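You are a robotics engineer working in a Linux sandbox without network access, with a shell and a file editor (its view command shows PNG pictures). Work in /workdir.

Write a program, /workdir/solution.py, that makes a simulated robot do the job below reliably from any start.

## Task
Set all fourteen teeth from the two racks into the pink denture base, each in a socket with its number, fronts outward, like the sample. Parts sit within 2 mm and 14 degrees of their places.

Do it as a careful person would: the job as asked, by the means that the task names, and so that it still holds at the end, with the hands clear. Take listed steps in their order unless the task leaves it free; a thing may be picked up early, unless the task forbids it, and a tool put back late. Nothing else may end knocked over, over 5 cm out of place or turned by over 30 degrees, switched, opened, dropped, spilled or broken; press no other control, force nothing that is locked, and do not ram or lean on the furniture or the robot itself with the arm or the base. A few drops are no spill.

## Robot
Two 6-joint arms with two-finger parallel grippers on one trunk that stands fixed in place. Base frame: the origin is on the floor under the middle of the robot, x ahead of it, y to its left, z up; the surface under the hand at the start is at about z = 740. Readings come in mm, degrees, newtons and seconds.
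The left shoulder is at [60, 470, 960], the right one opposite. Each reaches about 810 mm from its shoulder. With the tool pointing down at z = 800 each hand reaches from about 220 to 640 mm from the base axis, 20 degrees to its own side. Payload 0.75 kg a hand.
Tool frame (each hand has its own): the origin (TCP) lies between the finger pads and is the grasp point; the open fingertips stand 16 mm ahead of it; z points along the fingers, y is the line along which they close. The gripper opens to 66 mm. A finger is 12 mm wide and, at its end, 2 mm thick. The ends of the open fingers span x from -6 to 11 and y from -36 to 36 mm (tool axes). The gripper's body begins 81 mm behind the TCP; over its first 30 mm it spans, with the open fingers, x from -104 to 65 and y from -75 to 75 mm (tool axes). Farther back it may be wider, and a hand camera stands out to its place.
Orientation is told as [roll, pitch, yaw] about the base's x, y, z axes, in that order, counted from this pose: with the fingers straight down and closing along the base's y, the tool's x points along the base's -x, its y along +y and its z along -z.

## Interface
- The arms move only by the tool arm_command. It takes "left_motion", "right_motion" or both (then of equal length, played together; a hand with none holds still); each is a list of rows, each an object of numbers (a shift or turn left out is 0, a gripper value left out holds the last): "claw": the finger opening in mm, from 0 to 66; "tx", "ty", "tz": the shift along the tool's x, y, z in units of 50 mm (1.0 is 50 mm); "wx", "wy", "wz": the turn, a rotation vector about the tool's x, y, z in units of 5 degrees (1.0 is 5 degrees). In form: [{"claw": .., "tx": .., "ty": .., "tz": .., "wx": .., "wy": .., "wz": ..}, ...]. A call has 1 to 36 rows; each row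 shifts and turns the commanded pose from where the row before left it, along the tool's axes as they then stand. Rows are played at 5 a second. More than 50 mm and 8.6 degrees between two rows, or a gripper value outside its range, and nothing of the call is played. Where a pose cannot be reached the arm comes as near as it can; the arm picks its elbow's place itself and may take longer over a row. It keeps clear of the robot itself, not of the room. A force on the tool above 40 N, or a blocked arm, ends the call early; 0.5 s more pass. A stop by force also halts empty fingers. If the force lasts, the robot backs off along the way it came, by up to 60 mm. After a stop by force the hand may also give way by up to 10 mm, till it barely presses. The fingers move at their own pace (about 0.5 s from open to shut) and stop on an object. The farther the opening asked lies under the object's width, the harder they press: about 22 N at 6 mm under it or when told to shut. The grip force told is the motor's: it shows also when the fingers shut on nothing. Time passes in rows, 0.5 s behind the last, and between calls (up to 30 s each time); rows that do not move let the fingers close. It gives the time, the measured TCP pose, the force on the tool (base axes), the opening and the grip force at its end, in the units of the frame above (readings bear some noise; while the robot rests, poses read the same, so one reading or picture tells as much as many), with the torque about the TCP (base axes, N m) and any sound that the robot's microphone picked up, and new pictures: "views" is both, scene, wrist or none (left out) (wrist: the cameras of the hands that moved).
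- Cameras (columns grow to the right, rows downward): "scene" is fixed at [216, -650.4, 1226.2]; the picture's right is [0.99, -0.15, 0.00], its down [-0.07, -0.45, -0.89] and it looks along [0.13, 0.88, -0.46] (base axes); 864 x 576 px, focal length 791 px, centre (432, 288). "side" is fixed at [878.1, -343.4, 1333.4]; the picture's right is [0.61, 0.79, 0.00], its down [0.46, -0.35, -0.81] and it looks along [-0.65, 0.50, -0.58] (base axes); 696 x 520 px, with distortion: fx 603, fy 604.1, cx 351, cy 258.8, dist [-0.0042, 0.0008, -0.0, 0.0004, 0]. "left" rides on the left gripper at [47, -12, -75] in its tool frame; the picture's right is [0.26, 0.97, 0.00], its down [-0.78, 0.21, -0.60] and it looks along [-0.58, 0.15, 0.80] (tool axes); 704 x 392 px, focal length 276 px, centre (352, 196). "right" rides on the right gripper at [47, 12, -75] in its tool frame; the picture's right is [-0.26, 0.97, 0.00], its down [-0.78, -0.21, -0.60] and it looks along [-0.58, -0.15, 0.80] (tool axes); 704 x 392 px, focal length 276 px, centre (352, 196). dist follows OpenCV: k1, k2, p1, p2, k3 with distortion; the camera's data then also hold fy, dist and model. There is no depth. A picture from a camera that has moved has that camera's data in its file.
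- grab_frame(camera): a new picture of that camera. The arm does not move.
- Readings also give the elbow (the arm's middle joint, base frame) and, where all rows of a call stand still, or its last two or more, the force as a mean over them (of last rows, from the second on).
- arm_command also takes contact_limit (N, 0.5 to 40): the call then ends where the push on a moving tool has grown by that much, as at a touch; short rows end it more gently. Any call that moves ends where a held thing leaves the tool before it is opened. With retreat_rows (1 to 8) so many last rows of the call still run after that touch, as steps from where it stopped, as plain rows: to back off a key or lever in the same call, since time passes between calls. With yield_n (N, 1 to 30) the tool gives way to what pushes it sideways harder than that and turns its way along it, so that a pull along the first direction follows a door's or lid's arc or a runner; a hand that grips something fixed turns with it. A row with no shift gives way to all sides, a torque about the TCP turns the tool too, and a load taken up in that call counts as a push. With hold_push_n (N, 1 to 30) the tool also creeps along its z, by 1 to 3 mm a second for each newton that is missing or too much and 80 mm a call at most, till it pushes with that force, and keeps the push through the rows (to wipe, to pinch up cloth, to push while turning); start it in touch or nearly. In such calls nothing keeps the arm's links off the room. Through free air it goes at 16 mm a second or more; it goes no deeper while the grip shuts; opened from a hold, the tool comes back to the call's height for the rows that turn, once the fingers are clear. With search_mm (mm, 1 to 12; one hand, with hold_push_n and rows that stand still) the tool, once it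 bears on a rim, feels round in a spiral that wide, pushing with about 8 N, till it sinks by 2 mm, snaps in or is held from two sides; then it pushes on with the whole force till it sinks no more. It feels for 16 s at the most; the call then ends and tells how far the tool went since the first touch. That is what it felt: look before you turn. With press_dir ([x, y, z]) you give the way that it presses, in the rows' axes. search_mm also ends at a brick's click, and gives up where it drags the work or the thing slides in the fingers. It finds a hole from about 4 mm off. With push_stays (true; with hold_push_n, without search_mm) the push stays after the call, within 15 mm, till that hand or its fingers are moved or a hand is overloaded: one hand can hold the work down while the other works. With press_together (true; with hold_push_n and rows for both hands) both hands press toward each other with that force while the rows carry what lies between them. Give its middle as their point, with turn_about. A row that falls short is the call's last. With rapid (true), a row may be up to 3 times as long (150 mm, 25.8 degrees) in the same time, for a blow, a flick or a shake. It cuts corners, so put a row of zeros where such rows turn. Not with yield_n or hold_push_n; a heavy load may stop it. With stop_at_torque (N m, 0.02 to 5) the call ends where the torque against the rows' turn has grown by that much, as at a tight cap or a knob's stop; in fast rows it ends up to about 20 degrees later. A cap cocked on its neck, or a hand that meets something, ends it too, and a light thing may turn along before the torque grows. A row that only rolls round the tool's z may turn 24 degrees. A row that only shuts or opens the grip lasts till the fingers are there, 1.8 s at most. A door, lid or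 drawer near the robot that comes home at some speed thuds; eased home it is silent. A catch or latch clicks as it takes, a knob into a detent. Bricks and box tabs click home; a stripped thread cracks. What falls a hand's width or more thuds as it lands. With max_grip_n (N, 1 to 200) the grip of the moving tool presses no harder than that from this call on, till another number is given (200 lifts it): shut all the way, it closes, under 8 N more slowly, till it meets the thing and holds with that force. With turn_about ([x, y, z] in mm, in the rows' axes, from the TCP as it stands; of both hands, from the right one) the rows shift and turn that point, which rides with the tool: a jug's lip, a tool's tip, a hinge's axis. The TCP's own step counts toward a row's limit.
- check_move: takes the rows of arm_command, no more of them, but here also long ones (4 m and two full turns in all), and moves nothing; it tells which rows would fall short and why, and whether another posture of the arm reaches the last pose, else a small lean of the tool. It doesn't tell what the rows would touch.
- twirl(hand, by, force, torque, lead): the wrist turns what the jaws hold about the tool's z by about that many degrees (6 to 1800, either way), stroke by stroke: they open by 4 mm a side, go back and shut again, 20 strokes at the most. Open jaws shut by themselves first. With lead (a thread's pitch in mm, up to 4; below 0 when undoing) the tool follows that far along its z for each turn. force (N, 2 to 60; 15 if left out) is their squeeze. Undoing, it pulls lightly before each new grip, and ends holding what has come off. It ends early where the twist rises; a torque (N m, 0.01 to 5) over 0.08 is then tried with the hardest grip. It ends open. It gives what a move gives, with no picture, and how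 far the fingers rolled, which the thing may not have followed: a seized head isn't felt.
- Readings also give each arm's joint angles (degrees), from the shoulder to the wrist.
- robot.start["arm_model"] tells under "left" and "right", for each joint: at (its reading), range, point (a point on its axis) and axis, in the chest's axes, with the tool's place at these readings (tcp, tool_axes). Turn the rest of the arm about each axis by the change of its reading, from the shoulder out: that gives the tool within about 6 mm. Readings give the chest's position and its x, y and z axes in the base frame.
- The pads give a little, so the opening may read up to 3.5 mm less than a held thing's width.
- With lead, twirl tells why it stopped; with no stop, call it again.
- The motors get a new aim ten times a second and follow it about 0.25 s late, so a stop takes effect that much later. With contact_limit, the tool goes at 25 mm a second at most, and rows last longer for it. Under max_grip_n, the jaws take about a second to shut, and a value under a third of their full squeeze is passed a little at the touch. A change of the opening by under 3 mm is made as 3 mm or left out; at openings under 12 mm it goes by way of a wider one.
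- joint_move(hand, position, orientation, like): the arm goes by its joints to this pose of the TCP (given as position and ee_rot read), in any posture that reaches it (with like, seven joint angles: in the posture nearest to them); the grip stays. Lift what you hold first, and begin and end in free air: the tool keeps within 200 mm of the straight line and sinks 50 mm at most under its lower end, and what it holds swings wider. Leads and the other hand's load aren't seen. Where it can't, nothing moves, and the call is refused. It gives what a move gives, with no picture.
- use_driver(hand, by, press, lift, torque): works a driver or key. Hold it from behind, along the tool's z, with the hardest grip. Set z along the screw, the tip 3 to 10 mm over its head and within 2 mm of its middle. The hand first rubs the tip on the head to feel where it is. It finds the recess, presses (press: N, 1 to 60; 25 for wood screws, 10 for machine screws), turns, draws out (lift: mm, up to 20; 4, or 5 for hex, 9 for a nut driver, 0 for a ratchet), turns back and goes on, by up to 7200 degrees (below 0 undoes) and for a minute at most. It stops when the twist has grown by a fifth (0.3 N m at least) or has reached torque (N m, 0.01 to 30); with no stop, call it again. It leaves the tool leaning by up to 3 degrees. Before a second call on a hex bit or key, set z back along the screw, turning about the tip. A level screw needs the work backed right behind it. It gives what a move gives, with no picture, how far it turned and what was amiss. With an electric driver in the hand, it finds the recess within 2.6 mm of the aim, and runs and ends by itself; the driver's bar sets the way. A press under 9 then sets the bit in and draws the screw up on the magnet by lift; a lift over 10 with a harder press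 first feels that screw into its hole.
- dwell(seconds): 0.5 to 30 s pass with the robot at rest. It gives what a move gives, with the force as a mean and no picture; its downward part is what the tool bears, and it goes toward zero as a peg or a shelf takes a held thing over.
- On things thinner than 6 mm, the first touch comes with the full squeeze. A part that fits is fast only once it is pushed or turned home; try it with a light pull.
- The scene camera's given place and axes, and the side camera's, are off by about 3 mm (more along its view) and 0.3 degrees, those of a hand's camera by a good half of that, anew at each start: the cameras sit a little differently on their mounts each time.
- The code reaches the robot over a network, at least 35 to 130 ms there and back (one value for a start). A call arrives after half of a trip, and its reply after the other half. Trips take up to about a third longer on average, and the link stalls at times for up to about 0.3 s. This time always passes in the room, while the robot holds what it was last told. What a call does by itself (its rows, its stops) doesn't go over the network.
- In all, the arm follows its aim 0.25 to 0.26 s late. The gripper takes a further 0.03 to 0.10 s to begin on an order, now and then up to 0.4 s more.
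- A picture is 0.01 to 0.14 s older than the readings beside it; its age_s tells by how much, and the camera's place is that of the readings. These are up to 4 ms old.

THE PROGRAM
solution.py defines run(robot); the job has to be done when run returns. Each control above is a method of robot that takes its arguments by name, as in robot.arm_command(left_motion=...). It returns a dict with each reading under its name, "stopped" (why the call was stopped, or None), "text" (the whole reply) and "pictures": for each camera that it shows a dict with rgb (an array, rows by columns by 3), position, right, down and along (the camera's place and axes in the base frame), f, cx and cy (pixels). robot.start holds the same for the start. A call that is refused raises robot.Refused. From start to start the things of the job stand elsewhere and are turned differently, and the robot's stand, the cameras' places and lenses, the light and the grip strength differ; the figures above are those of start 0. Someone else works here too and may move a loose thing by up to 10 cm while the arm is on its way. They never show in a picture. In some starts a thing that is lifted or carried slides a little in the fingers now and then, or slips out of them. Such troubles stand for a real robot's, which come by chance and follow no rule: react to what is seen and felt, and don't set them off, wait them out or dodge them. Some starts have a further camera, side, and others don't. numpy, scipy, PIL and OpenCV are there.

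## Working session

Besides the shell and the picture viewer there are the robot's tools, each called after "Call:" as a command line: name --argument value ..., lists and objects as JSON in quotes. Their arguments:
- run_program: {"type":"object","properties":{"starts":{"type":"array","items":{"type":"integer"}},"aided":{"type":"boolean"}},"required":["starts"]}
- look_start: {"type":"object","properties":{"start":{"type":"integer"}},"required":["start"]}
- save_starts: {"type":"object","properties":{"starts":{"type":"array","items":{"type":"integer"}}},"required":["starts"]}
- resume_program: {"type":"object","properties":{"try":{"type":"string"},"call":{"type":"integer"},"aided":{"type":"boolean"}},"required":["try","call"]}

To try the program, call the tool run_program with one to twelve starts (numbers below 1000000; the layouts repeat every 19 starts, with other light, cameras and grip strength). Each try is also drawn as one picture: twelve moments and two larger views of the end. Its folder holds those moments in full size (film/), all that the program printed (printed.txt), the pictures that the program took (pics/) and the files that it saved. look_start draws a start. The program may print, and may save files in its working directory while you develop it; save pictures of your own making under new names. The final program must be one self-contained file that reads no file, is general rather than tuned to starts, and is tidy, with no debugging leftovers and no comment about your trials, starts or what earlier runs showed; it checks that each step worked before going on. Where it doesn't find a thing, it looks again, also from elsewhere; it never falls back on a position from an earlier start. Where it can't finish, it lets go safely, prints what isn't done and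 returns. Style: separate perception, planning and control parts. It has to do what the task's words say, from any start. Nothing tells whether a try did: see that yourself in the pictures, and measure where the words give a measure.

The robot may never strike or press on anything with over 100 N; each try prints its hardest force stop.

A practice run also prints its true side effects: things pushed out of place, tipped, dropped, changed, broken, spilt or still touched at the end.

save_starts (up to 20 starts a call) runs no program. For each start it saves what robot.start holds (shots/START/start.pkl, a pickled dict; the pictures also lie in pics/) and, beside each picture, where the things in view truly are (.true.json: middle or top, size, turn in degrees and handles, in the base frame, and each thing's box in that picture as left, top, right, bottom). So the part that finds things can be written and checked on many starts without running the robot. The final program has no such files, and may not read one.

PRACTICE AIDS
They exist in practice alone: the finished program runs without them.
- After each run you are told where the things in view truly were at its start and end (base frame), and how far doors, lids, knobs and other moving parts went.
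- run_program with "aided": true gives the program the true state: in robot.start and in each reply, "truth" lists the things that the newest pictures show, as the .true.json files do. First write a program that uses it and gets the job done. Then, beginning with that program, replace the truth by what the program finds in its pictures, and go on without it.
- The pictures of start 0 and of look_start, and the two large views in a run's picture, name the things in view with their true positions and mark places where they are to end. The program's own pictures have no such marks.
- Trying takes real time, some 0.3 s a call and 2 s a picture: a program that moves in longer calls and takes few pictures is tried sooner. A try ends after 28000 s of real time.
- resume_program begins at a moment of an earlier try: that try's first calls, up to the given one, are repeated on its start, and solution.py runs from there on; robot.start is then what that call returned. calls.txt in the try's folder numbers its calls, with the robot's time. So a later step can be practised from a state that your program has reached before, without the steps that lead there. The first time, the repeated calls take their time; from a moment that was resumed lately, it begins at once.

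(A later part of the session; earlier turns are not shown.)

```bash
            cv2.fillConvexPoly(mask, cv2.convexHull(np.round(outline).astype(np.int32)), 1)
        return cv2.dilate(mask, np.ones((3, 3), np.uint8)) > 0

    @cached_property
    def colour(self):
        """The picture, balanced so that the table is about (1, 1, 1)."""
        pixels = self.rgb[::6, ::6].reshape(-1, 3).astype(np.float32) + 1
        brightness = pixels.sum(1)
        pixels = pixels[brightness >= np.percentile(brightness, 60)]
        return (self.rgb / np.median(pixels, axis=0)).astype(np.float32)

    @cached_property
    def redness(self):
        smooth = cv2.GaussianBlur(self.colour, (0, 0), 0.6)
        return smooth[..., 0] - smooth[..., 1]

    @cached_property
    def pink(self):
        red, green, blue = np.moveaxis(cv2.GaussianBlur(self.colour, (0, 0), 0.8) + 0.03, -1, 0)
        return (red > 1.3 * green) & (blue > 0.93 * green) & (red > 0.12)

    @cached_property
    def yellowness(self):
        smooth = cv2.GaussianBlur(self.colour, (0, 0), 0.8) + 0.04
        return np.log(smooth[..., 1] / smooth[..., 2])


def sample(image, pixels):
    return ndimage.map_coordinates(image, [pixels[..., 1], pixels[..., 0]], order=1, mode='nearest')


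def find_edges(image, pixels, normals, reach, contrast):
    """The steepest rise of an image along each normal: where it is, and whether it is clear."""
    steps = np.arange(-reach - 1, reach + 1.01, 0.25)
    profiles = sample(image, pixels[:, None] + steps[:, None] * normals[:, None])
    rises, steps = profiles[:, 6:] - profiles[:, :-6], steps[3:-3]
    best = np.clip(rises.argmax(1), 1, len(steps) - 2)
    before, peak, after = (rises[np.arange(len(best)), best + offset] for offset in (-1, 0, 1))
    place = steps[best] + 0.25 * np.clip((before - after) / (2 * (before - 2 * peak + after) - 1e-9), -1, 1)
    return pixels + place[:, None] * normals, (peak > contrast) & (best > 1) & (best < len(steps) - 2)


@dataclass
class Edges:
    """Points of a model, and the edges that they were matched with in a view."""
    view: View
    points: np.ndarray
    pixels: np.ndarray
    normals: np.ndarray

    def errors(self, camera):
        """Distances in pixels, given the camera's pose in the model's frame."""
        return ((self.view.project(self.points, camera) - self.pixels) * self.normals).sum(1)


def finger_edges(view, reach):
    """Match the outline of the fingertips, which are black against whatever lies behind."""
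    mount, points, normals = view.calibration.mount, [], []
    for side in (1, -1):
        corners = finger_corners(view.opening, side)
        outline = view.project(corners, mount)
        for a, b in ((1, 4), (0, 2), (2, 5)):
            normal = unit((outline[b] - outline[a])[::-1] * [1, -1])
            normal *= np.sign(normal @ (outline[a] - outline.mean(0)))
            if ((outline - outline[a]) @ normal).max() < 0.01:
                points.append(corners[a] + np.linspace(0.15, 0.75, 5)[:, None] * (corners[b] - corners[a]))
                normals.append(np.tile(normal, (5, 1)))
    points, normals = np.vstack(points), np.vstack(normals)
    grey = cv2.GaussianBlur(view.colour.mean(2), (0, 0), 0.6)
    pixels, clear = find_edges(grey, view.project(points, mount), normals, reach, 0.15)
    return Edges(view, points[clear], pixels[clear], normals[clear])


def calibrate(fingers, rims, spots, base, marks):
    """Adjust the arms' calibrations, the base's pose and the teeth's places to all that was seen.

    fingers and rims are lists of Edges; spots is a list of (view, indices into marks, pixels).
    Returns the base's pose, the marks and the typical error in pixels.
    """
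    views = list(dict.fromkeys([edges.view for edges in fingers + rims] + [spot[0] for spot in spots]))
    arms = list(dict.fromkeys(view.calibration for view in views))
    groups = [[view for view in views if view.calibration is arm] for arm in arms]
    count = len(Calibration.SPREAD)
    free = len(arms) * count

    def unpack(x):
        for arm, values in zip(arms, x[:free].reshape(-1, count)):
            arm.values = values * Calibration.SPREAD
        return base @ standing(x[free], x[free + 1], 0, x[free + 2]), marks + x[free + 3:].reshape(-1, 3)

    def errors(x):
        new_base, new_marks = unpack(x)
        to_base, cameras, mounts = inverse(new_base), {}, {arm: arm.mount for arm in arms}
        for arm, group in zip(arms, groups):
            cameras.update(zip(group, arm.tool(np.array([view.joints for view in group])) @ mounts[arm]))
        return np.concatenate(
            [edges.errors(mounts[edges.view.calibration]) / 0.4 for edges in fingers]
            + [edges.errors(to_base @ cameras[edges.view]) / 1.2 for edges in rims]
            + [(view.project(new_marks[which], cameras[view]) - pixels).ravel() / 0.5
               for view, which, pixels in spots])

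    def cost(x):
        misfit = errors(x)
        return np.r_[misfit / (1 + misfit ** 2 / 4) ** 0.4, x[:free], x[free + 5::3] / 0.7, x[free:] / 50]

    start = np.r_[np.concatenate([arm.values / Calibration.SPREAD for arm in arms]), np.zeros(3 + marks.size)]
    solution = least_squares(cost, start, max_nfev=12).x
    typical = np.median(np.abs(errors(solution)))
    for view in views:
        view.relocate()
        view.__dict__.pop('finger_mask', None)
    return *unpack(solution), typical


E
cat > src/d_base.py <<'E'
# ======================================================================================
# Perception: the denture base
# ======================================================================================

RIM_Z = TABLE_Z + BASE_HEIGHT


def blobs(mask, smallest):
    """The centres and areas of a mask's connected parts."""
    _, _, stats, centres = cv2.connectedComponentsWithStats(mask.astype(np.uint8))
    big = np.flatnonzero(stats[1:, cv2.CC_STAT_AREA] >= smallest) + 1
    return centres[big], stats[big, cv2.CC_STAT_AREA]


def pink_places(view):
    """Where pink things of about the base's size are, were they as high as the base."""
    places = []
    for centre, area in zip(*blobs(cv2.morphologyEx(view.pink.astype(np.uint8), cv2.MORPH_CLOSE,
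                                                    np.ones((5, 5), np.uint8)), 60)):
        place = view.on_level(centre, RIM_Z - 5)
        if 400 < area / view.scale_at(place) ** 2 < 7000:
            places.append(place)
    return places


def draw_base(yaw, scale, half):
    """How red the base looks from above, at scale pixels to the millimetre."""
    def pixels(points):
        return np.round((carry(turn('z', yaw), points)[:, :2] * scale + half) * 16).astype(np.int32)

    ends = [[side * GUM_END[0], GUM_END[1], 0] for side in (-1, 1)]
    arch = pixels([ends[0]] + [socket.frame[:3, 3] for socket in SOCKETS] + [ends[1]])
    image = np.zeros((2 * half + 1, 2 * half + 1), np.uint8)
    cv2.fillPoly(image, [arch], 220, cv2.LINE_AA, 4)
    cv2.polylines(image, [arch], False, 250, round(GUM_WIDTH * scale) - 1, cv2.LINE_AA, 4)
    cv2.fillPoly(image, [pixels(socket.rim) for socket in SOCKETS], 60, cv2.LINE_AA, 4)
    return image.astype(np.float32)


def match_base(view, near, sizes=(1.0,)):
    """Find the base within a few centimetres of a place: the match's quality and the base's pose.

    sizes are the apparent sizes to try, for a camera whose height is uncertain.
    """
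    scale, half, span = 1.5, 66, 115
    xs, ys = np.meshgrid(*2 * [np.arange(-span, span + 1) / scale])
    ground = np.dstack([near[0] + xs, near[1] + ys, np.full(xs.shape, RIM_Z)])
    above = sample(np.clip(view.redness, 0, None), view.project(ground)) * view.shows(ground, 0)

    def match(yaw, size):
        scores = cv2.matchTemplate(above, draw_base(yaw, scale * size, half), cv2.TM_CCOEFF_NORMED)
        _, score, _, (column, row) = cv2.minMaxLoc(scores)
        return score, yaw, size, ground[row + half, column + half]

    rough = max((match(yaw, 1.0) for yaw in range(0, 360, 8)), key=lambda found: found[0])[1]
    score, yaw, size, place = max((match(yaw, size) for yaw in rough + np.arange(-15, 16, 1.5) for size in sizes),
                                  key=lambda found: found[0])
    eye = view.camera[:3, 3]
    return score, standing(*eye + (place - eye) / size, yaw)


def rim_edges(view, base, sockets, reach, hidden=None):
    """Match the rims of some empty sockets.  hidden(view, points) tells what teeth cover."""
    corners = np.vstack([socket.rim for socket in sockets])
    sides = np.vstack([np.roll(socket.rim, -1, 0) for socket in sockets]) - corners
    points = (corners[:, None] + np.linspace(0.22, 0.78, 4)[:, None] * sides[:, None]).reshape(-1, 3)
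    camera = inverse(base) @ view.camera
    pixels = view.project(points, camera)
    along = unit(view.project(points + 0.01 * np.repeat(sides, 4, 0), camera) - pixels)
    outward = along[:, ::-1] * [-1, 1]
    found, clear = find_edges(view.redness, pixels, outward, reach, 0.035)
    clear &= view.shows(carry(base, points)) & (sample(view.pink, found + outward) > 0.5)
    if hidden:
        clear &= ~hidden(view, carry(base, points))
    return Edges(view, points[clear], found[clear], outward[clear])


def fit_base(views, base, sockets, spread, reaches=(4, 2.5, 1.5, 1.5), hidden=None):
    """Refine the base's pose on the rims of empty sockets.

    spread is how far each of the six coordinates may be off.  Returns the pose and the
    number of rim points that agree with it.
    """
    spread, pivot = np.asarray(spread, float), shift(*np.mean([s.frame[:3, 3] for s in sockets], axis=0))
    x, agreeing = np.zeros(6), 0

    def moved(x):
        return base @ pivot @ motion(x * spread) @ inverse(pivot)

    for reach in reaches:
        matches = [rim_edges(view, moved(x), sockets, reach, hidden) for view in views]

        def cost(x):
            to_base = inverse(moved(x))
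            misfit = np.concatenate([edges.errors(to_base @ edges.view.camera) for edges in matches])
            return np.r_[misfit / np.sqrt(1 + (misfit * 4 / reach) ** 2) / 0.4, x]

        result = least_squares(cost, x, max_nfev=10)
        x, agreeing = result.x, int(np.sum(np.abs(result.fun[:-6]) < 0.75))
    return moved(x), agreeing


E
cat > src/e_spot.py <<'E'
# ======================================================================================
# Perception: spotting teeth
# ======================================================================================

SPOT_Z = TABLE_Z + 9.0      # the middle of a standing tooth


def ivory_spots(view):
    """The pixels at the middles of small ivory things on the table."""
    level = np.clip(view.yellowness * 300 + 128, 0, 255).astype(np.uint8)
    excess = view.yellowness - (cv2.medianBlur(level, 61) - 128.0) / 300
    red, green, _ = np.moveaxis(cv2.GaussianBlur(view.colour, (0, 0), 0.8), -1, 0)
    ivory = (excess > 0.06) & (green > 0.17) & (red > 0.95 * green) & (red < 1.25 * green)
    near_pink = cv2.dilate(cv2.erode(view.pink.astype(np.uint8), np.ones((2, 2))), np.ones((19, 19))) > 0
    spots = []
    for centre, area in zip(*blobs(ivory, 8)):
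        place = view.on_level(centre, SPOT_Z)
        distance = length(place - view.camera[:3, 3])
        solid = view.scale_at(place) ** 3 * distance / view.focal
        if (distance < view.focal * 1.4 and 18 < area / solid < 230 and view.shows(place, 8)
                and not near_pink[int(centre[1]), int(centre[0])]):
            spots.append(centre)
    return np.reshape(spots, (-1, 2))


def gather_spots(sightings, radius):
    """Group the spots of several views by their places on the table.

    sightings is a list of (view, pixels).  Returns the groups' places, for each the share of
    the views covering it that saw it, and the (view, group indices, pixels) of each view.
    """
    places = np.vstack([view.on_level(pixels, SPOT_Z) for view, pixels in sightings])
    owner, group, marks = np.repeat(range(len(sightings)), [len(p) for _, p in sightings]), [], []
    group, close = np.full(len(places), -1), gap(places[:, None], places) < radius
    while (support := (close & (group < 0)).sum(1) * (group < 0)).any():
        members = close[support.argmax()] & (group < 0)
        group[members] = len(marks)
        marks.append(np.median(places[members], axis=0))
    marks = np.reshape(marks, (-1, 3))
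    chances = sum(view.shows(marks, 8) & (length(marks - view.camera[:3, 3]) < view.focal * 1.2)
                  for view, _ in sightings)
    votes = np.array([len(set(owner[group == index])) for index in range(len(marks))])
    return marks, votes, chances, [(view, group[owner == index], pixels)
                                   for index, (view, pixels) in enumerate(sightings)]


E
cat > src/m_arm.py <<'E'
# ======================================================================================
# Control: one arm
# ======================================================================================

class Arm:
    """Moves one arm to true poses in spite of the sag and friction of its joints.

    Friction holds a joint still until its aim is a dead band away.  So a joint that is to
    move is aimed that much beyond its goal, and every move ends with all aims set back to
    the middles of their bands, where nothing creeps.
    """

    SAG = np.array([0, 0.0030, 0.0015, 0, 0, 0])        # degrees for each millimetre of lever

    def __init__(self, robot, hand):
        self.robot, self.hand = robot, hand
        self.chain = Chain(robot.start['arm_model'][hand], np.array(robot.start['chest position']))
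        self.band = np.array([0.14, 1.2, 0.38, 0.13, 0.24, 0.14])
        self.bias = np.zeros(6)
        self.read(robot.start)
        self.aim = self.measured
        self.calibration = Calibration(self.chain, inverse(self.measured) @ camera_pose(robot.start['pictures'][hand]))

    @property
    def tool(self):
        return self.calibration.tool(self.joints)

    def read(self, reply):
        rotation = Rotation.from_euler('xyz', reply[f'{self.hand}_ee_rot'], degrees=True).as_matrix()
        self.measured = pose(rotation, reply[f'{self.hand}_position']) @ FINGERS_DOWN
        self.joints = self.chain.solve(self.measured)
        self.opening = reply[f'{self.hand}_width']
        self.reply = reply

    def view(self):
        """The view of the hand's camera from where it stands."""
        picture = (self.reply.get('pictures') or {}).get(self.hand)
        if picture is None:
            picture = self.robot.grab_frame(camera=self.hand)['pictures'][self.hand]
        return View(picture, self.calibration, self.joints, self.opening)

    def jump(self, joints):
        """Go by the robot's own joint move, which also makes its aim known exactly."""
        aim = self.chain.tool(joints)
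        angles = Rotation.from_matrix((aim @ inverse(FINGERS_DOWN))[:3, :3]).as_euler('xyz', degrees=True)
        self.read(self.robot.joint_move(hand=self.hand, position=aim[:3, 3].tolist(), orientation=angles.tolist()))
        self.aim = aim

    def play(self, aims, opening=None, look=False, **options):
        """Send a row for each set of joint aims; True if all were played."""
        most_mm, most_degrees = (140, 24) if options.get('rapid') else (48, 8.2)
        rows = []
        for aim in self.chain.tool(np.array(aims)):
            step = step_of(inverse(self.aim) @ aim)
            count = int(max(length(step[:3]) / most_mm, length(step[3:]) / most_degrees)) + 1
            for index in range(count):
                travel = step[:3] @ motion(step * index / count)[:3, :3]
                values = np.r_[travel / 50, step[3:] / 5] / count
                rows.append(dict(zip(('tx', 'ty', 'tz', 'wx', 'wy', 'wz'), values.tolist())))
            self.aim = aim
        if opening is not None:
            rows[0]['claw'] = float(opening)
        while rows:
            part, rows = rows[:36], rows[36:]
            views = 'wrist' if look and not rows else 'none'
            self.read(self.robot.arm_command(**{f'{self.hand}_motion': part}, views=views, **options))
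            if self.reply['stopped']:
                self.aim = self.measured
                return False
        return True

    def resting_aim(self, joints):
        return joints - self.SAG * self.chain.levers(joints) - self.bias

    def follow(self, path, **options):
        """Pass through a list of joint angles and come to rest at the last."""
        aims, previous, way = [], self.joints, np.zeros(6)
        for joints in path:
            way = np.where(np.abs(joints - previous) > 0.02, np.sign(joints - previous), way)
            aims.append(self.resting_aim(joints) + way * self.band)
            previous = joints
        return self.play(aims + [aims[-1], self.resting_aim(path[-1])], **options)

    def travel(self, goal, floor=None, **options):
        """Swing to some joint angles; on the way the fingertips keep above floor."""
        distance = length(self.chain.tool(goal)[:3, 3] - self.measured[:3, 3])
        count = int(max(distance / 45, np.abs(goal - self.joints).max() / 16)) + 2
        share = (1 - np.cos(np.linspace(0, np.pi, count + 1)[1:, None])) / 2
        path = self.joints + share * (goal - self.joints)
        if floor is not None:
            for joints in path[:-1]:
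                lack = floor - carry(self.calibration.tool(joints), FINGERTIP)[2]
                joints[1] += max(lack, 0) / self.chain.jacobian(joints, FINGERTIP)[1, 2]
        return self.follow(path, rapid=True, **options)

    def glide(self, goal, pace=10.0, **options):
        """Take the tool straight to a true pose, pace millimetres to the row."""
        start = self.tool
        step = step_of(inverse(start) @ goal)
        count = int(max(length(step[:3]) / pace, length(step[3:]) / 6)) + 1
        path = [self.calibration.solve(start @ motion(step * index / count)) for index in range(1, count + 1)]
        return self.follow(np.clip(path, Chain.LOWEST - 3, Chain.HIGHEST + 3), **options)

    def nudge(self, change, learn=True, **options):
        """Turn some joints a little while friction holds the others; learn their bands from it."""
        goal, way = self.joints + change, np.sign(change)
        rest = self.resting_aim(goal)
        done = self.play([rest + way * self.band] * 2 + [rest], **options)
        if done and learn:
            miss = np.clip(self.joints - goal, -0.6, 0.6)
            self.bias += np.where(way, 0.15, 0.35) * miss
            self.band = np.maximum(self.band - 0.08 * way * miss, 0.08)
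        return done

    def settle(self, point, target, level=0.3, height=0.8, tries=14):
        """Bring a point of the tool to a target within some tolerances; True if it got there."""
        for _ in range(tries):
            error = target - carry(self.tool, point)
            if length(error[:2]) <= level and abs(error[2]) <= height:
                return True
            used = [0, 1, 4] if abs(error[2]) > 0.7 * height else [0, 4]
            swings = self.chain.jacobian(self.joints, point)[used, :len(used)]
            angles = np.linalg.solve(swings.T, error[:len(used)])
            change = np.zeros(6)
            change[used] = np.clip(angles * (np.abs(angles) * length(swings) > 0.6 * level), -3, 3)
            if not self.nudge(change):
                return False
        return False

    def grip(self, opening, **options):
        """Move the fingers alone."""
        return self.play([self.resting_aim(self.joints)] * 2, opening, **options)


E
cat > src/n_survey.py <<'E'
# ======================================================================================
# Control: looking round and calibrating
# ======================================================================================

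class Trouble(Exception):
    """A step did not work."""


def park(arm):
    """Fold an arm away on its own side."""
    joints = np.array([np.copysign(10, -arm.chain.shoulder[1]), 0, 108, 0, 72, 0], float)
    if np.abs(arm.joints - joints).max() > 8:
        arm.travel(joints, floor=TRAVEL_Z + 20)
        arm.jump(joints)


def survey(arm):
    """Views of the part of the table that an arm reaches."""
    views, inward = [], -np.sign(arm.chain.shoulder[1])
    for azimuth, radius, lean, spin in ((14, 370, 0, 20), (12, 540, 0, -30), (26, 600, 14, 25), (32, 450, 0, -50),
                                        (45, 350, -8, 10), (56, 480, 0, -25), (44, 590, 10, 0)):
        tool = (shift(*arm.chain.shoulder[:2], TABLE_Z + 150) @ turn('z', inward * azimuth) @ shift(radius, 0, 0)
                @ turn('y', 180 - lean) @ turn('z', inward * spin))
        arm.travel(arm.calibration.solve(tool), opening=WIDE_OPEN, look=True)
        views.append(arm.view())
    return views


def face(arm, target, distance, lean, side_lean, spin):
    """Joint angles that put a target into the finger-free half of the hand's view.

    The hand leans further outward than asked where it could not reach otherwise.
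    """
    azimuth = heading(target - arm.chain.shoulder)
    for extra in range(0, 50, 3):
        tool = (shift(*target) @ turn('z', azimuth) @ turn('x', side_lean) @ turn('y', 180 - lean - extra)
                @ turn('z', spin) @ shift(-8, 0, -distance - FINGERTIP[2]))
        joints = arm.calibration.solve(tool)
        if arm.chain.allows(joints, 5) and lean + extra <= 40:
            return joints
    return None


def sight_base(view, near):
    """The base's pose as a view shows it, whether or not its camera is calibrated; or None."""
    places = [place for place in pink_places(view) if gap(place, near) < 90]
    if places:
        _, base = match_base(view, min(places, key=lambda place: gap(place, near)), (0.88, 0.94, 1.0, 1.06, 1.12))
        base, agreeing = fit_base([view], base, SOCKETS, [9, 9, 9, 6, 6, 6], (5, 3, 2, 1.5, 1.5))
        if agreeing > 110:
            return base
    return None


def circle_base(arm, near):
    """Look at the base from many sides: the matched rims and the base's pose in each view."""
    sightings, place = [], np.r_[near[:2], RIM_Z]
    for distance, lean, side_lean, spin in ((70, 0, 0, 0), (50, 0, 0, -75), (45, 0, 22, -150), (45, 24, 0, -95),
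                                            (40, 20, -20, -10), (45, 0, -24, 80), (50, 0, 0, 155), (45, 26, 18, 60)):
        joints = face(arm, place, distance, lean, side_lean, spin)
        if joints is None:
            continue
        arm.travel(joints, floor=TRAVEL_Z, opening=WIDE_OPEN, look=True)
        view = arm.view()
        base = sight_base(view, place)
        if base is not None:
            sightings.append((rim_edges(view, base, SOCKETS, 1.5), base))
            place = np.r_[base[:2, 3], base[2, 3] if len(sightings) > 1 else max(base[2, 3], RIM_Z)]
        elif not sightings:
            break
    return sightings


def look_round(arms):
    """Calibrate both arms.  Returns the base's pose and the places that may hold teeth."""
    views = []
    for arm in arms:
        views += survey(arm)
        park(arm)
    fingers = []
    for arm in arms:
        own = [view for view in views if view.calibration is arm.calibration]
        for reach in (14, 5, 2):
            edges = [finger_edges(view, reach) for view in own[1:5]]
            calibrate(edges, [], [], np.eye(4), np.zeros((0, 3)))
        fingers += edges
    for view in views:
        view.relocate()
    pink = [place for view in views for place in pink_places(view)]
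    pink.sort(key=lambda place: abs(place[1]))
    sightings, tried = [], []
    for place in pink:
        if not sightings and all(gap(place, other) > 60 for other in tried):
            tried.append(place)
            for arm in sorted(arms, key=lambda arm: gap(arm.chain.shoulder, place)):
                if arm is arms[0] or True:
                    sightings += circle_base(arm, place)
                    park(arm)
    if not sightings:
        raise Trouble('the pink base was not found')
    rims = [edges for edges, _ in sightings]
    base = standing(*sightings[0][1][:2, 3], RIM_Z, yaw_of(sightings[0][1]))
    base, _, typical = calibrate(fingers, rims, [], base, np.zeros((0, 3)))
    for view in views:
        view.relocate()
    seen = [(view, ivory_spots(view)) for view in views + [edges.view for edges in rims]]
    for radius in (10, 6, 4):
        marks, votes, chances, spots = gather_spots(seen, radius)
        sure = (votes >= 3) & (votes > 0.5 * chances)
        renumber = np.cumsum(sure) - 1
        spots = [(view, renumber[which[sure[which]]], pixels[sure[which]]) for view, which, pixels in spots]
        base, _, typical = calibrate(fingers, rims, spots, base, marks[sure])
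    return base, gather_spots(seen, 7)[:3], typical


TRAVEL_Z = RIM_Z + 42
E
cat > dev/wrap.py <<'E'


# ---- development wrapper
import pickle as _pk, sys as _sys, time as _time, traceback as _tb
np.set_printoptions(suppress=True,linewidth=220,precision=2,formatter={'float':lambda v:'%.2f'%v})
class _Log:
    def __init__(s,r):
        s.r=r;s.start=r.start;s.Refused=r.Refused;s.f=open('log.pkl','wb');s.n=0;s.t=0;s.truth={};s.put('start',{},r.start)
    def put(s,name,kw,rep):
        d={k:v for k,v in rep.items()};d['pictures']={c:dict(p) for c,p in (rep.get('pictures') or {}).items()};d['call']=name;d['kw']=kw
        s.t=rep.get('time',s.t)
        if rep.get('truth'): s.truth=rep['truth']
        _pk.dump(d,s.f);s.f.flush()
        if rep.get('stopped') or 'reach' in rep.get('text','') or 'sound' in rep.get('text',''): print('#%d'%s.n,'STOP',rep.get('stopped'),[l for l in rep['text'].split('\n') if 'reach' in l or 'sound' in l])
    def __getattr__(s,name):
        def call(**kw):
            rep=getattr(s.r,name)(**kw);s.n+=1;s.put(name,kw,rep);return rep
        return call
_run=run
def note(*a): print('#%d t%.0f'%(_R.n,_R.t),*a,flush=True)
def run(robot):
    global _R
    old=_sys.stdout;_sys.stdout=open('out.txt','w');t0=_time.time();c0=_time.process_time();_R=_Log(robot)
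    try: _run(_R)
    except Exception: print(_tb.format_exc())
    finally:
        print('wall %.0f cpu %.0f'%(_time.time()-t0,_time.process_time()-c0));_sys.stdout.close();_sys.stdout=old;print(''.join(open('out.txt').readlines()[-3:])[-400:])
E
cat > dev/build.sh <<'E'
#!/bin/bash
# build.sh [dev test file ...]  -> solution.py with logging wrapper;  build.sh final -> clean
cd /workdir
if [ "$1" == final ]; then cat src/*.py > solution.py; else cat src/*.py $(for f in "$@"; do echo dev/$f.py; done) dev/wrap.py > solution.py; fi
cat src/*.py > out/lib.py; python3 -m py_compile solution.py
E
chmod +x dev/build.sh; cat > dev/t1.py <<'E'
def run(robot):
    arms=[Arm(robot,h) for h in('left','right')]
    for a in arms: a.jump(np.array([np.copysign(10,-a.chain.shoulder[1]),0,108,0,72,0],float))
    base,(marks,votes,chances),typ=look_round(arms)
    note('base',base[:3,3],yaw_of(base),typ)
    for a in arms: note(a.calibration.values)
    for m,v,c in zip(marks,votes,chances): note(m,v,c)
    T=[t for t in robot.start['truth'] if 'size' in t and max(t['size'])<25]
    D=[];rng=np.random.default_rng(0)
    for arm in arms:
        for t in T:
            c=np.array(t['centre'],float)
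            if min(arms,key=lambda a:gap(a.chain.shoulder,c)) is not arm: continue
            if gap(c,base[:3,3])<100: continue
            j=face(arm,c+[0,0,100],10,0,0,0)
            if j is None: continue
            arm.travel(j,floor=TRAVEL_Z,opening=40)
            for k,(lean,side,spin) in enumerate(((0,0,-135),(0,0,-45),(0,0,45),(0,0,135),(25,0,20),(0,25,-90),(0,-25,90))):
                j=face(arm,c,30,lean,side,spin+rng.uniform(-20,20))
                if j is None: continue
                arm.travel(j,floor=TABLE_Z+35,look=True);v=arm.view()
                D.append(dict(truth=t,n=_R.n,hand=arm.hand,joints=v.joints,camera=v.camera,opening=v.opening))
            arm.glide(shift(0,0,80)@arm.tool,25)
            # fine positioning test
            for k in range(2):
                tgt=carry(arm.tool,FINGERTIP)+rng.uniform(-2,2,3);n0=_R.n;ok=arm.settle(FINGERTIP,tgt);n1=_R.n;p0=carry(arm.tool,FINGERTIP)
                J=arm.chain.jacobian(arm.joints,FINGERTIP)[1];arm.nudge(np.array([0,-4/J[2],0,0,0,0]),learn=False);d=carry(arm.tool,FINGERTIP)-p0
                note('settle',arm.hand,ok,n1-n0,'elbow %.0f'%arm.joints[2],'drop %.1f'%d[2],'dev',(d-J*d[2]/J[2])[:2],arm.bias,arm.band)
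        park(arm)
    _pk.dump(dict(D=D,cal={a.hand:(a.calibration.values,a.calibration.nominal_mount) for a in arms},base=base),open('d.pkl','wb'))
E
dev/build.sh t1; cat > dev/lib.py <<'E'
exec(open('/workdir/out/lib.py').read())
import pickle,sys,time
np.set_printoptions(suppress=True,linewidth=220,precision=2,formatter={'float':lambda v:'%.2f'%v})
def load(run):
    L=[]
    with open(f'/workdir/runs/{run}/log.pkl','rb') as f:
        while 1:
            try: L.append(pickle.load(f))
            except EOFError: return L
def save(im,name='a',k=1): cv2.imwrite(f'/workdir/out/{name}.png',cv2.resize(np.ascontiguousarray(im),None,fx=k,fy=k,interpolation=cv2.INTER_CUBIC)[...,::-1] if im.ndim==3 else im)
def tile(ims,cols):
    h=max(i.shape[0] for i in ims);w=max(i.shape[1] for i in ims);W=np.zeros((h*((len(ims)+cols-1)//cols),w*cols,3),np.uint8)
    for k,i in enumerate(ims): W[k//cols*h:k//cols*h+i.shape[0],k%cols*w:k%cols*w+i.shape[1]]=i
    return W
class Fake:
    def __init__(s,start): s.start=start
E
cat > dev/c1.py <<'E'
exec(open('dev/lib.py').read())
L=pickle.load(open('runs/005_start7/log.pkl','rb'));r=Fake(L[0]);A={h:Arm(r,h) for h in('left','right')}
for a in A.values(): print(a.joints,L[0][a.hand+'_joint angles'],np.abs(a.chain.tool(a.joints)-a.measured).max())
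a=A['left'];V=[]
for d in L:
    if d['tag']=='base': a.read(d);V.append(a.view())
for reach in(14,5,2):
    e=[finger_edges(v,reach) for v in V[:4]];t0=time.time();print(calibrate(e,[],[],np.eye(4),np.zeros((0,3)))[2],[len(x.points) for x in e],a.calibration.values[13:],time.time()-t0)
for v in V[:8]:
    v.relocate();t0=time.time();p=pink_places(v);s,b=match_base(v,p[0],(0.88, 0.94, 1.0, 1.06, 1.12));b2,n=fit_base([v],b,SOCKETS,[9,9,9,6,6,6],(5,3,2,1.5,1.5));print(p,'%.2f'%s,b[:3,3],yaw_of(b),b2[:3,3],yaw_of(b2).round(1),tilt_of(b2).round(1),n,len(ivory_spots(v)),round(time.time()-t0,2))
E
python3 dev/c1.py
```

```text
[-38.28 8.80 85.25 -0.01 86.45 -38.18] [38.3, -2.4, 0.0, 96.5, 0.0, 86.5, 38.1] 2.220446049250313e-16
[53.13 34.24 58.96 -0.02 87.66 53.03] [53.2, 23.0, 0.0, 70.2, 0.0, 87.6, 53.0] 1.4210854715202004e-14
0.2433338866937848 [30, 26, 30, 27] [1.12 0.51 1.12 -0.05 0.10 -0.03] 0.11896657943725586
0.23608233680751872 [30, 25, 30, 27] [1.14 0.47 1.11 -0.08 0.10 -0.05] 0.07017254829406738
0.27397573118955626 [30, 25, 30, 27] [1.14 0.46 1.11 -0.09 0.10 -0.05] 0.06763744354248047
[array([386.21, 44.31, 799.00])] 0.92 [380.21 42.98 804.00] 13.0 [380.73 43.45 806.25] 14.0 5.3 186 11 0.47
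[array([381.87, 46.99, 799.00]), array([444.00, -237.32, 799.00]), array([456.54, -297.39, 799.00])] 0.93 [379.20 42.99 804.00] 13.0 [379.32 43.58 805.38] 13.8 5.1 172 7 0.43
[array([377.00, 46.32, 799.00]), array([436.98, -244.18, 799.00])] 0.92 [378.33 42.32 804.00] 14.500000000000002 [378.73 42.71 805.45] 13.8 5.0 207 14 0.42
[array([377.34, 41.30, 799.00])] 0.89 [379.34 40.63 804.00] 14.500000000000002 [379.24 41.39 806.07] 13.8 5.0 204 5 0.4
[array([382.34, 37.93, 799.00])] 0.84 [381.01 39.93 804.00] 16.0 [380.22 40.98 807.41] 13.6 5.7 141 14 0.41
[array([380.81, 41.60, 799.00])] 0.82 [381.47 40.93 804.00] 14.500000000000002 [381.35 40.72 807.73] 13.9 5.6 126 5 0.44
[array([381.34, 40.58, 799.00])] 0.84 [381.34 41.24 804.00] 13.0 [382.18 41.47 808.05] 14.0 4.8 155 10 0.46
[array([377.77, 46.96, 799.00])] 0.92 [376.44 46.29 804.00] 13.0 [376.77 46.40 803.50] 13.2 5.7 189 18 0.44
```

Call:
run_program --starts '[0,8,12]' --aided true

```text
start 0: the program ran to its end; ended at 673 s after 379 calls; force stops 0; side effects: none; picture: runs/009_start0/film.png
truly, at the start (base frame, mm): pink denture base middle [324.0, 70.0, 772.0], turned -43.0 degrees; central incisor middle [329.0, -31.0, 749.0], turned 78.0 degrees; lateral incisor middle [514.0, -11.0, 748.0], turned -126.0 degrees; canine middle [606.0, 56.0, 749.0], turned 53.0 degrees; premolar middle [378.0, 210.0, 748.0], turned 68.0 degrees; premolar middle [376.0, 165.0, 748.0], turned 129.0 degrees; molar middle [492.0, 230.0, 748.0], turned -69.0 degrees; molar middle [561.0, 237.0, 748.0], turned 3.0 degrees; central incisor middle [420.0, 49.0, 749.0], turned -174.0 degrees; lateral incisor middle [461.0, -101.0, 748.0], turned 70.0 degrees; canine middle [503.0, 125.0, 749.0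], turned 90.0 degrees; premolar middle [363.0, -132.0, 748.0], turned -72.0 degrees; premolar middle [472.0, 37.0, 748.0], turned -15.0 degrees; molar middle [429.0, 115.0, 748.0], turned 7.0 degrees; molar middle [472.0, -170.0, 748.0], turned -104.0 degrees; dial middle [580.0, 310.0, 788.0], turned to 0.0 degrees (shut 0.0, open 355.0)
truly, at the end (base frame, mm): pink denture base middle [324.0, 70.0, 772.0], turned -43.0 degrees; central incisor middle [329.0, -31.0, 749.0], turned 78.0 degrees; lateral incisor middle [514.0, -11.0, 748.0], turned -126.0 degrees; canine middle [606.0, 56.0, 749.0], turned 53.0 degrees; premolar middle [378.0, 210.0, 748.0], turned 68.0 degrees; premolar middle [376.0, 165.0, 748.0], turned 129.0 degrees; molar middle [492.0, 230.0, 748.0], turned -69.0 degrees; molar middle [561.0, 237.0, 748.0], turned 3.0 degrees; central incisor middle [420.0, 49.0, 749.0], turned -174.0 degrees; lateral incisor middle [461.0, -101.0, 748.0], turned 70.0 degrees; canine middle [503.0, 125.0, 749.0], turned 90.0 degrees; premolar middle [363.0, -132.0, 748.0], turned -72.0 degrees; premolar middle [472.0, 37.0, 748.0], turned -15.0 degrees; molar middle [429.0, 115.0, 748.0], turned 7.0 degrees; molar middle [472.0, -170.0, 748.0], turned -104.0 degrees; sample denture middle [408.0, -275.0, 760.0], turned -90.0 degrees
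truly, parts that move: dial turns from 0 (shut) to 355 (open) degrees: 0 at the start, 0 to 0 on the way, 0 at the end; kitchen scale tare button slides from 0 (shut) to 2 (open) mm: -0 at the start, -0 to -0 on the way, -0 at the end
#362 t652 settle right True 10 elbow 60 drop -0.4 dev [-0.19 -0.15] [0.01 0.19 -0.47 0.03 0.16 -0.04] [0.16 1.12 0.38 0.13 0.29 0.14]
#377 t669 settle right False 14 elbow 60 drop -2.3 dev [-0.30 -0.40] [-0.01 0.19 -0.42 0.08 0.07 -0.08] [0.17 1.17 0.38 0.13 0.21 0.14]
wall 750 cpu 13

start 8: the program ran to its end; ended at 683 s after 373 calls; force stops 0; side effects: none; picture: runs/009_start8/film.png
truly, at the start (base frame, mm): pink denture base middle [471.0, 20.0, 772.0], turned 177.0 degrees; central incisor middle [303.0, 146.0, 749.0], turned -75.0 degrees; lateral incisor middle [459.0, 261.0, 748.0], turned -104.0 degrees; canine middle [304.0, -137.0, 749.0], turned -166.0 degrees; premolar middle [291.0, 10.0, 748.0], turned 138.0 degrees; premolar middle [348.0, 151.0, 748.0], turned 69.0 degrees; molar middle [407.0, 101.0, 748.0], turned 161.0 degrees; molar middle [342.0, -10.0, 748.0], turned -6.0 degrees; central incisor middle [461.0, -183.0, 749.0], turned 21.0 degrees; lateral incisor middle [519.0, 141.0, 748.0], turned 138.0 degrees; canine middle [486.0, -204.0, 749.0], turned -89.0 degrees; premolar middle [351.0, 43.0, 748.0], turned -64.0 degrees; premolar middle [309.0, -45.0, 748.0], turned 135.0 degrees; molar middle [343.0, -43.0, 748.0], turned 74.0 degrees; molar middle [380.0, 68.0, 748.0], turned 74.0 degrees; tooth rack middle [420.0, 190.0, 746.0], turned -90.0 degrees
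truly, at the end (base frame, mm): pink denture base middle [471.0, 20.0, 772.0], turned 177.0 degrees; central incisor middle [303.0, 146.0, 749.0], turned -75.0 degrees; lateral incisor middle [459.0, 261.0, 748.0], turned -104.0 degrees; canine middle [304.0, -137.0, 749.0], turned -166.0 degrees; premolar middle [291.0, 10.0, 748.0], turned 138.0 degrees; premolar middle [348.0, 151.0, 748.0], turned 69.0 degrees; molar middle [407.0, 101.0, 748.0], turned 161.0 degrees; molar middle [342.0, -10.0, 748.0], turned -6.0 degrees; central incisor middle [461.0, -183.0, 749.0], turned 21.0 degrees; lateral incisor middle [519.0, 141.0, 748.0], turned 138.0 degrees; canine middle [486.0, -204.0, 749.0], turned -89.0 degrees; premolar middle [351.0, 43.0, 748.0], turned -64.0 degrees; premolar middle [309.0, -45.0, 748.0], turned 135.0 degrees; molar middle [343.0, -43.0, 748.0], turned 74.0 degrees; molar middle [380.0, 68.0, 748.0], turned 74.0 degrees; sample denture middle [408.0, -325.0, 760.0], turned -90.0 degrees
truly, parts that move: dial turns from 0 (shut) to 355 (open) degrees: 0 at the start, 0 to 0 on the way, 0 at the end; curing time dial turns from 0 (shut) to 270 (open) degrees: 0 at the start, 0 to 0 on the way, 0 at the end; kitchen scale tare button slides from 0 (shut) to 2 (open) mm: -0 at the start, -0 to -0 on the way, -0 at the end
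#360 t667 settle right True 7 elbow 59 drop -5.0 dev [-0.13 -0.12] [0.02 -0.12 -0.19 0.09 -0.20 0.04] [0.16 1.22 0.38 0.13 0.19 0.14]
#371 t680 settle right True 10 elbow 59 drop -3.0 dev [-0.26 -0.35] [0.02 -0.05 -0.25 0.12 -0.09 -0.00] [0.14 1.21 0.38 0.13 0.23 0.14]
wall 839 cpu 18

start 12: the program ran to its end; ended at 727 s after 404 calls; force stops 0; side effects: none; picture: runs/009_start12/film.png
truly, at the start (base frame, mm): pink denture base middle [511.0, 15.0, 772.0], turned -53.0 degrees; central incisor middle [537.0, 223.0, 743.0], turned -118.0 degrees; lateral incisor middle [370.0, 118.0, 748.0], turned -27.0 degrees; canine middle [399.0, -33.0, 749.0], turned 118.0 degrees; premolar middle [606.0, -30.0, 748.0], turned 27.0 degrees; premolar middle [396.0, 284.0, 748.0], turned 82.0 degrees; molar middle [378.0, 195.0, 748.0], turned 71.0 degrees; molar middle [402.0, 21.0, 748.0], turned -30.0 degrees; central incisor middle [602.0, 105.0, 749.0], turned -25.0 degrees; lateral incisor middle [606.0, -152.0, 748.0], turned -170.0 degrees; canine middle [473.0, -157.0, 749.0], turned 68.0 degrees; premolar middle [374.0, -77.0, 748.0], turned 21.0 degrees; premolar middle [560.0, -246.0, 748.0], turned -42.0 degrees; molar middle [461.0, -221.0, 748.0], turned 19.0 degrees; molar middle [575.0, -119.0, 748.0], turned 84.0 degrees; tooth rack middle [520.0, -150.0, 746.0], turned -90.0 degrees
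truly, at the end (base frame, mm): pink denture base middle [511.0, 15.0, 772.0], turned -53.0 degrees; central incisor middle [537.0, 223.0, 743.0], turned -118.0 degrees; lateral incisor middle [370.0, 118.0, 748.0], turned -27.0 degrees; canine middle [399.0, -33.0, 749.0], turned 118.0 degrees; premolar middle [606.0, -30.0, 748.0], turned 27.0 degrees; premolar middle [396.0, 284.0, 748.0], turned 82.0 degrees; molar middle [378.0, 195.0, 748.0], turned 71.0 degrees; molar middle [402.0, 21.0, 748.0], turned -30.0 degrees; central incisor middle [602.0, 105.0, 749.0], turned -25.0 degrees; lateral incisor middle [606.0, -152.0, 748.0], turned -170.0 degrees; canine middle [473.0, -157.0, 749.0], turned 68.0 degrees; premolar middle [374.0, -77.0, 748.0], turned 21.0 degrees; premolar middle [560.0, -246.0, 748.0], turned -42.0 degrees; molar middle [461.0, -221.0, 748.0], turned 19.0 degrees; molar middle [575.0, -119.0, 748.0], turned 84.0 degrees; sample denture middle [508.0, -325.0, 760.0], turned -90.0 degrees
truly, parts that move: dial turns from 0 (shut) to 355 (open) degrees: 0 at the start, 0 to 0 on the way, 0 at the end; kitchen scale tare button slides from 0 (shut) to 2 (open) mm: -0 at the start, -0 to -0 on the way, -0 at the end
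#391 t710 settle right True 4 elbow 30 drop -0.3 dev [-0.93 -0.70] [0.03 -0.13 -0.11 0.13 0.02 0.06] [0.17 1.31 0.38 0.13 0.27 0.14]
#402 t723 settle right True 10 elbow 31 drop -3.1 dev [-0.57 -0.37] [0.01 -0.10 -0.06 0.17 -0.12 0.05] [0.17 1.31 0.38 0.13 0.37 0.14]
wall 823 cpu 18
```

```bash
cd /workdir; for s in 0 8 12; do grep -v settle runs/009_start$s/out.txt | cut -d' ' -f3- | awk 'NR<4{print} NR>=4 && $4>1{printf "%s | ",$0}'; echo; done; grep settle runs/009_start*/out.txt | cut -d' ' -f4-13 | awk '{printf "%s %s e%s d%s %s %s | ",$2,$3,$5,$7,$9,$10}'; grep settle runs/009_start12/out.txt | head -1 | cut -c1-20
```

```text
base [323.54 70.97 804.00] -42.59760188336235 0.2650223311565233
[-0.19 0.44 0.40 0.50 -0.74 0.81 -0.26 -0.05 -0.00 0.07 -0.87 0.56 3.00 1.16 -0.11 -3.32 -0.21 0.05 -0.08]
[-0.94 0.67 0.09 2.25 0.77 -1.39 -0.25 -0.45 -1.10 0.40 0.83 -0.53 2.56 -0.10 -1.36 -1.62 -0.33 -0.07 0.27]
[428.57 116.08 749.00] 9 8 | [419.99 50.04 749.00] 9 10 | [471.51 37.51 749.00] 9 8 | [491.50 230.05 749.00] 8 5 | [502.34 125.10 749.00] 8 5 | [377.60 211.07 749.00] 8 7 | [512.47 -10.74 749.00] 8 5 | [376.09 165.72 749.00] 8 7 | [460.02 -100.30 749.00] 7 5 | [361.85 -131.56 749.00] 6 5 | [605.50 56.28 749.00] 5 2 | [328.53 -30.34 749.00] 5 5 | [470.72 -170.41 749.00] 5 5 | [408.77 242.77 749.00] 2 6 | [560.31 238.18 749.00] 2 1 | [407.65 -61.65 749.00] 2 6 | [407.57 -101.58 749.00] 2 6 | [408.30 -121.74 749.00] 2 5 | [407.90 -142.20 749.00] 2 5 | [314.12 37.78 749.00] 2 8 | 
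base [475.95 21.12 804.00] 176.75730210624172 0.2228342181372661
[-1.02 0.75 -0.82 3.45 -0.92 -0.35 -0.47 0.24 -0.30 -0.32 -1.47 -0.39 -1.53 1.79 -0.42 -0.04 -0.37 -0.15 -0.30]
[-0.96 0.35 0.35 2.39 -0.53 0.43 -0.12 -0.85 -1.19 -0.57 1.43 0.33 2.96 2.14 -0.03 -1.88 -0.44 -0.05 0.17]
[411.80 102.91 749.00] 15 15 | [525.16 143.31 749.00] 12 11 | [353.71 152.59 749.00] 11 10 | [385.41 69.90 749.00] 10 9 | [414.20 -133.65 749.00] 8 9 | [464.06 262.63 749.00] 7 3 | [308.44 146.57 749.00] 7 5 | [356.21 44.17 749.00] 7 7 | [465.95 -182.40 749.00] 7 6 | [347.27 -8.28 749.00] 6 6 | [347.67 -41.44 749.00] 6 6 | [414.26 -112.95 749.00] 6 10 | [491.23 -203.78 749.00] 6 5 | [413.87 -153.54 749.00] 6 8 | [296.77 11.03 749.00] 5 5 | [314.26 -43.03 749.00] 4 4 | [307.52 -135.75 749.00] 4 4 | [414.88 -92.10 749.00] 4 11 | [414.09 -172.94 749.00] 3 7 | [414.65 233.30 749.00] 2 3 | [414.63 212.67 749.00] 2 6 | [414.37 192.12 749.00] 2 8 | [414.93 171.87 749.00] 2 8 | [460.21 64.02 749.00] 2 15 | [506.14 49.55 749.00] 2 15 | [414.23 -194.32 749.00] 2 6 | [445.26 -13.20 749.00] 2 12 | 
base [512.18 11.85 804.00] -53.08818191000737 0.30475397242234353
[-1.05 1.61 0.56 2.00 -2.11 -0.69 -0.68 -0.91 1.43 -0.41 -0.95 -1.24 6.63 1.26 -1.32 -1.86 -0.48 -0.13 -0.31]
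[-0.20 0.60 -0.05 -0.99 0.75 2.26 -0.35 0.23 0.99 -0.60 0.88 1.22 0.95 -0.26 -1.33 1.81 -0.33 0.18 0.40]
[472.13 -160.08 749.00] 13 11 | [603.94 101.74 749.00] 12 11 | [402.85 18.83 749.00] 10 7 | [606.33 -156.17 749.00] 10 8 | [459.96 -225.32 749.00] 10 5 | [607.10 -33.54 749.00] 10 13 | [399.22 -35.64 749.00] 9 8 | [370.33 117.97 749.00] 8 8 | [575.09 -122.52 749.00] 8 7 | [509.21 -116.63 749.00] 8 11 | [378.68 196.67 749.00] 5 3 | [537.69 221.36 749.00] 5 5 | [558.83 -249.67 749.00] 5 3 | [510.13 -96.50 749.00] 5 11 | [373.84 -80.47 749.00] 4 4 | [508.79 -195.27 749.00] 4 9 | [508.93 -174.88 749.00] 4 11 | [509.17 -135.32 749.00] 4 11 | [508.29 -156.31 749.00] 3 10 | [556.85 56.70 749.00] 3 14 | [575.11 187.82 749.00] 2 8 | [539.14 212.89 749.00] 2 6 | 
True 3 e37 d2.5 [0.84 0.39] | True 5 e37 d-1.6 [0.18 0.66] | True 12 e89 d-5.9 [0.01 -0.04] | True 2 e89 d-5.9 [-0.21 0.36] | True 3 e80 d-3.3 [-0.10 0.38] | True 2 e80 d-3.6 [-1.17 -0.24] | True 4 e66 d-4.4 [-0.04 0.07] | True 8 e66 d-5.0 [-0.06 0.24] | True 2 e41 d-4.6 [-0.62 0.15] | True 10 e41 d-5.8 [0.14 -0.03] | False 14 e33 d1.9 [-0.15 -0.14] | False 14 e34 d-1.4 [0.00 0.11] | True 7 e24 d-5.3 [-1.06 0.49] | True 3 e25 d-3.6 [-0.71 0.63] | True 10 e60 d-3.6 [-0.28 0.18] | True 1 e60 d-3.7 [-0.17 0.26] | True 7 e57 d-0.2 [-0.21 -1.36] | True 6 e57 d-2.9 [-0.48 -0.11] | False 14 e29 d-0.4 [0.14 -0.53] | False 14 e29 d-1.5 [0.08 -0.24] | False 14 e48 d-1.7 [-1.21 -1.00] | False 14 e48 d-2.1 [0.02 -0.13] | True 3 e79 d-3.5 [-0.14 -0.23] | True 10 e79 d-2.2 [-0.32 -0.01] | True 10 e60 d-0.4 [-0.19 -0.15] | False 14 e60 d-2.3 [-0.30 -0.40] | True 2 e48 d-0.5 [0.21 0.51] | True 11 e49 d-0.6 [0.10 0.41] | True 8 e73 d-2.4 [-0.56 0.14] | True 13 e72 d-3.3 [-0.74 0.57] | True 2 e95 d-4.9 [-0.46 0.52] | True 7 e96 d-5.9 [-0.13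 0.17] | True 4 e87 d-5.5 [-0.61 0.22] | True 6 e87 d-3.8 [-0.48 0.12] | False 14 e34 d-2.0 [-0.27 0.05] | False 14 e33 d-5.5 [-0.25 -0.14] | True 6 e30 d-2.5 [-1.08 -0.22] | False 14 e31 d-3.7 [-0.40 -0.07] | True 9 e40 d-3.2 [0.02 -0.07] | True 3 e39 d-4.1 [-0.23 -0.16] | True 3 e41 d-1.5 [-0.57 -0.04] | True 6 e41 d-3.4 [-1.02 0.47] | True 4 e34 d-0.5 [-0.07 -0.31] | False 14 e33 d-1.6 [-0.36 -0.18] | True 13 e56 d-3.9 [-1.14 -0.77] | True 4 e57 d-3.6 [-0.01 0.01] | True 1 e64 d-4.0 [-0.43 -0.01] | True 8 e64 d-4.7 [-0.16 -0.20] | True 11 e45 d-1.7 [-0.76 -0.17] | True 7 e45 d-6.1 [-0.31 -0.14] | True 8 e72 d-6.3 [0.54 0.29] | True 6 e72 d-5.4 [-0.08 0.75] | True 4 e30 d-0.3 [-0.93 -0.70] | True 10 e31 d-3.1 [-0.57 -0.37] | True 5 e91 d-3.0 [-0.01 0.05] | False 14 e91 d-3.5 [0.19 0.03] | False 14 e79 d-4.8 [-0.19 -0.19] | True 6 e79 d-4.4 [0.03 -0.08] | True 5 e56 d-4.1 [-0.07 0.64] | True 4 e56 d-5.6 [0.11 0.36] | True 1 e85 d-4.0 [-0.59 0.30] | True 6 e85 d-3.9 [-0.07 0.28] | True 6 e60 d-3.0 [0.48 -0.36] | True 4 e60 d-1.9 [0.26 -0.19] | True 3 e34 d-1.6 [-0.50 0.23] | False 14 e33 d-3.9 [-0.15 0.21] | True 7 e57 d-3.3 [0.70 -0.29] | True 3 e57 d-4.7 [-0.54 0.33] | True 1 e59 d-4.0 [-0.44 0.11] | True 4 e59 d-2.4 [0.71 -0.36] | True 8 e89 d-2.9 [-0.62 0.23] | True 3 e89 d-3.9 [-0.33 0.24] | False 14 e48 d-3.4 [-0.25 0.25] | True 7 e48 d-2.7 [-0.17 0.03] | True 4 e67 d-2.0 [-0.17 0.25] | True 6 e67 d-5.0 [0.25 0.25] | True 13 e64 d-3.9 [-0.24 0.10] | True 4 e65 d-4.0 [-0.32 -0.17] | True 4 e65 d-5.1 [-0.24 0.04] | True 8 e65 d-5.1 [-0.16 0.10] | True 7 e59 d-5.0 [-0.13 -0.12] | True 10 e59 d-3.0 [-0.26 -0.35] | #52 t127 settle left
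```

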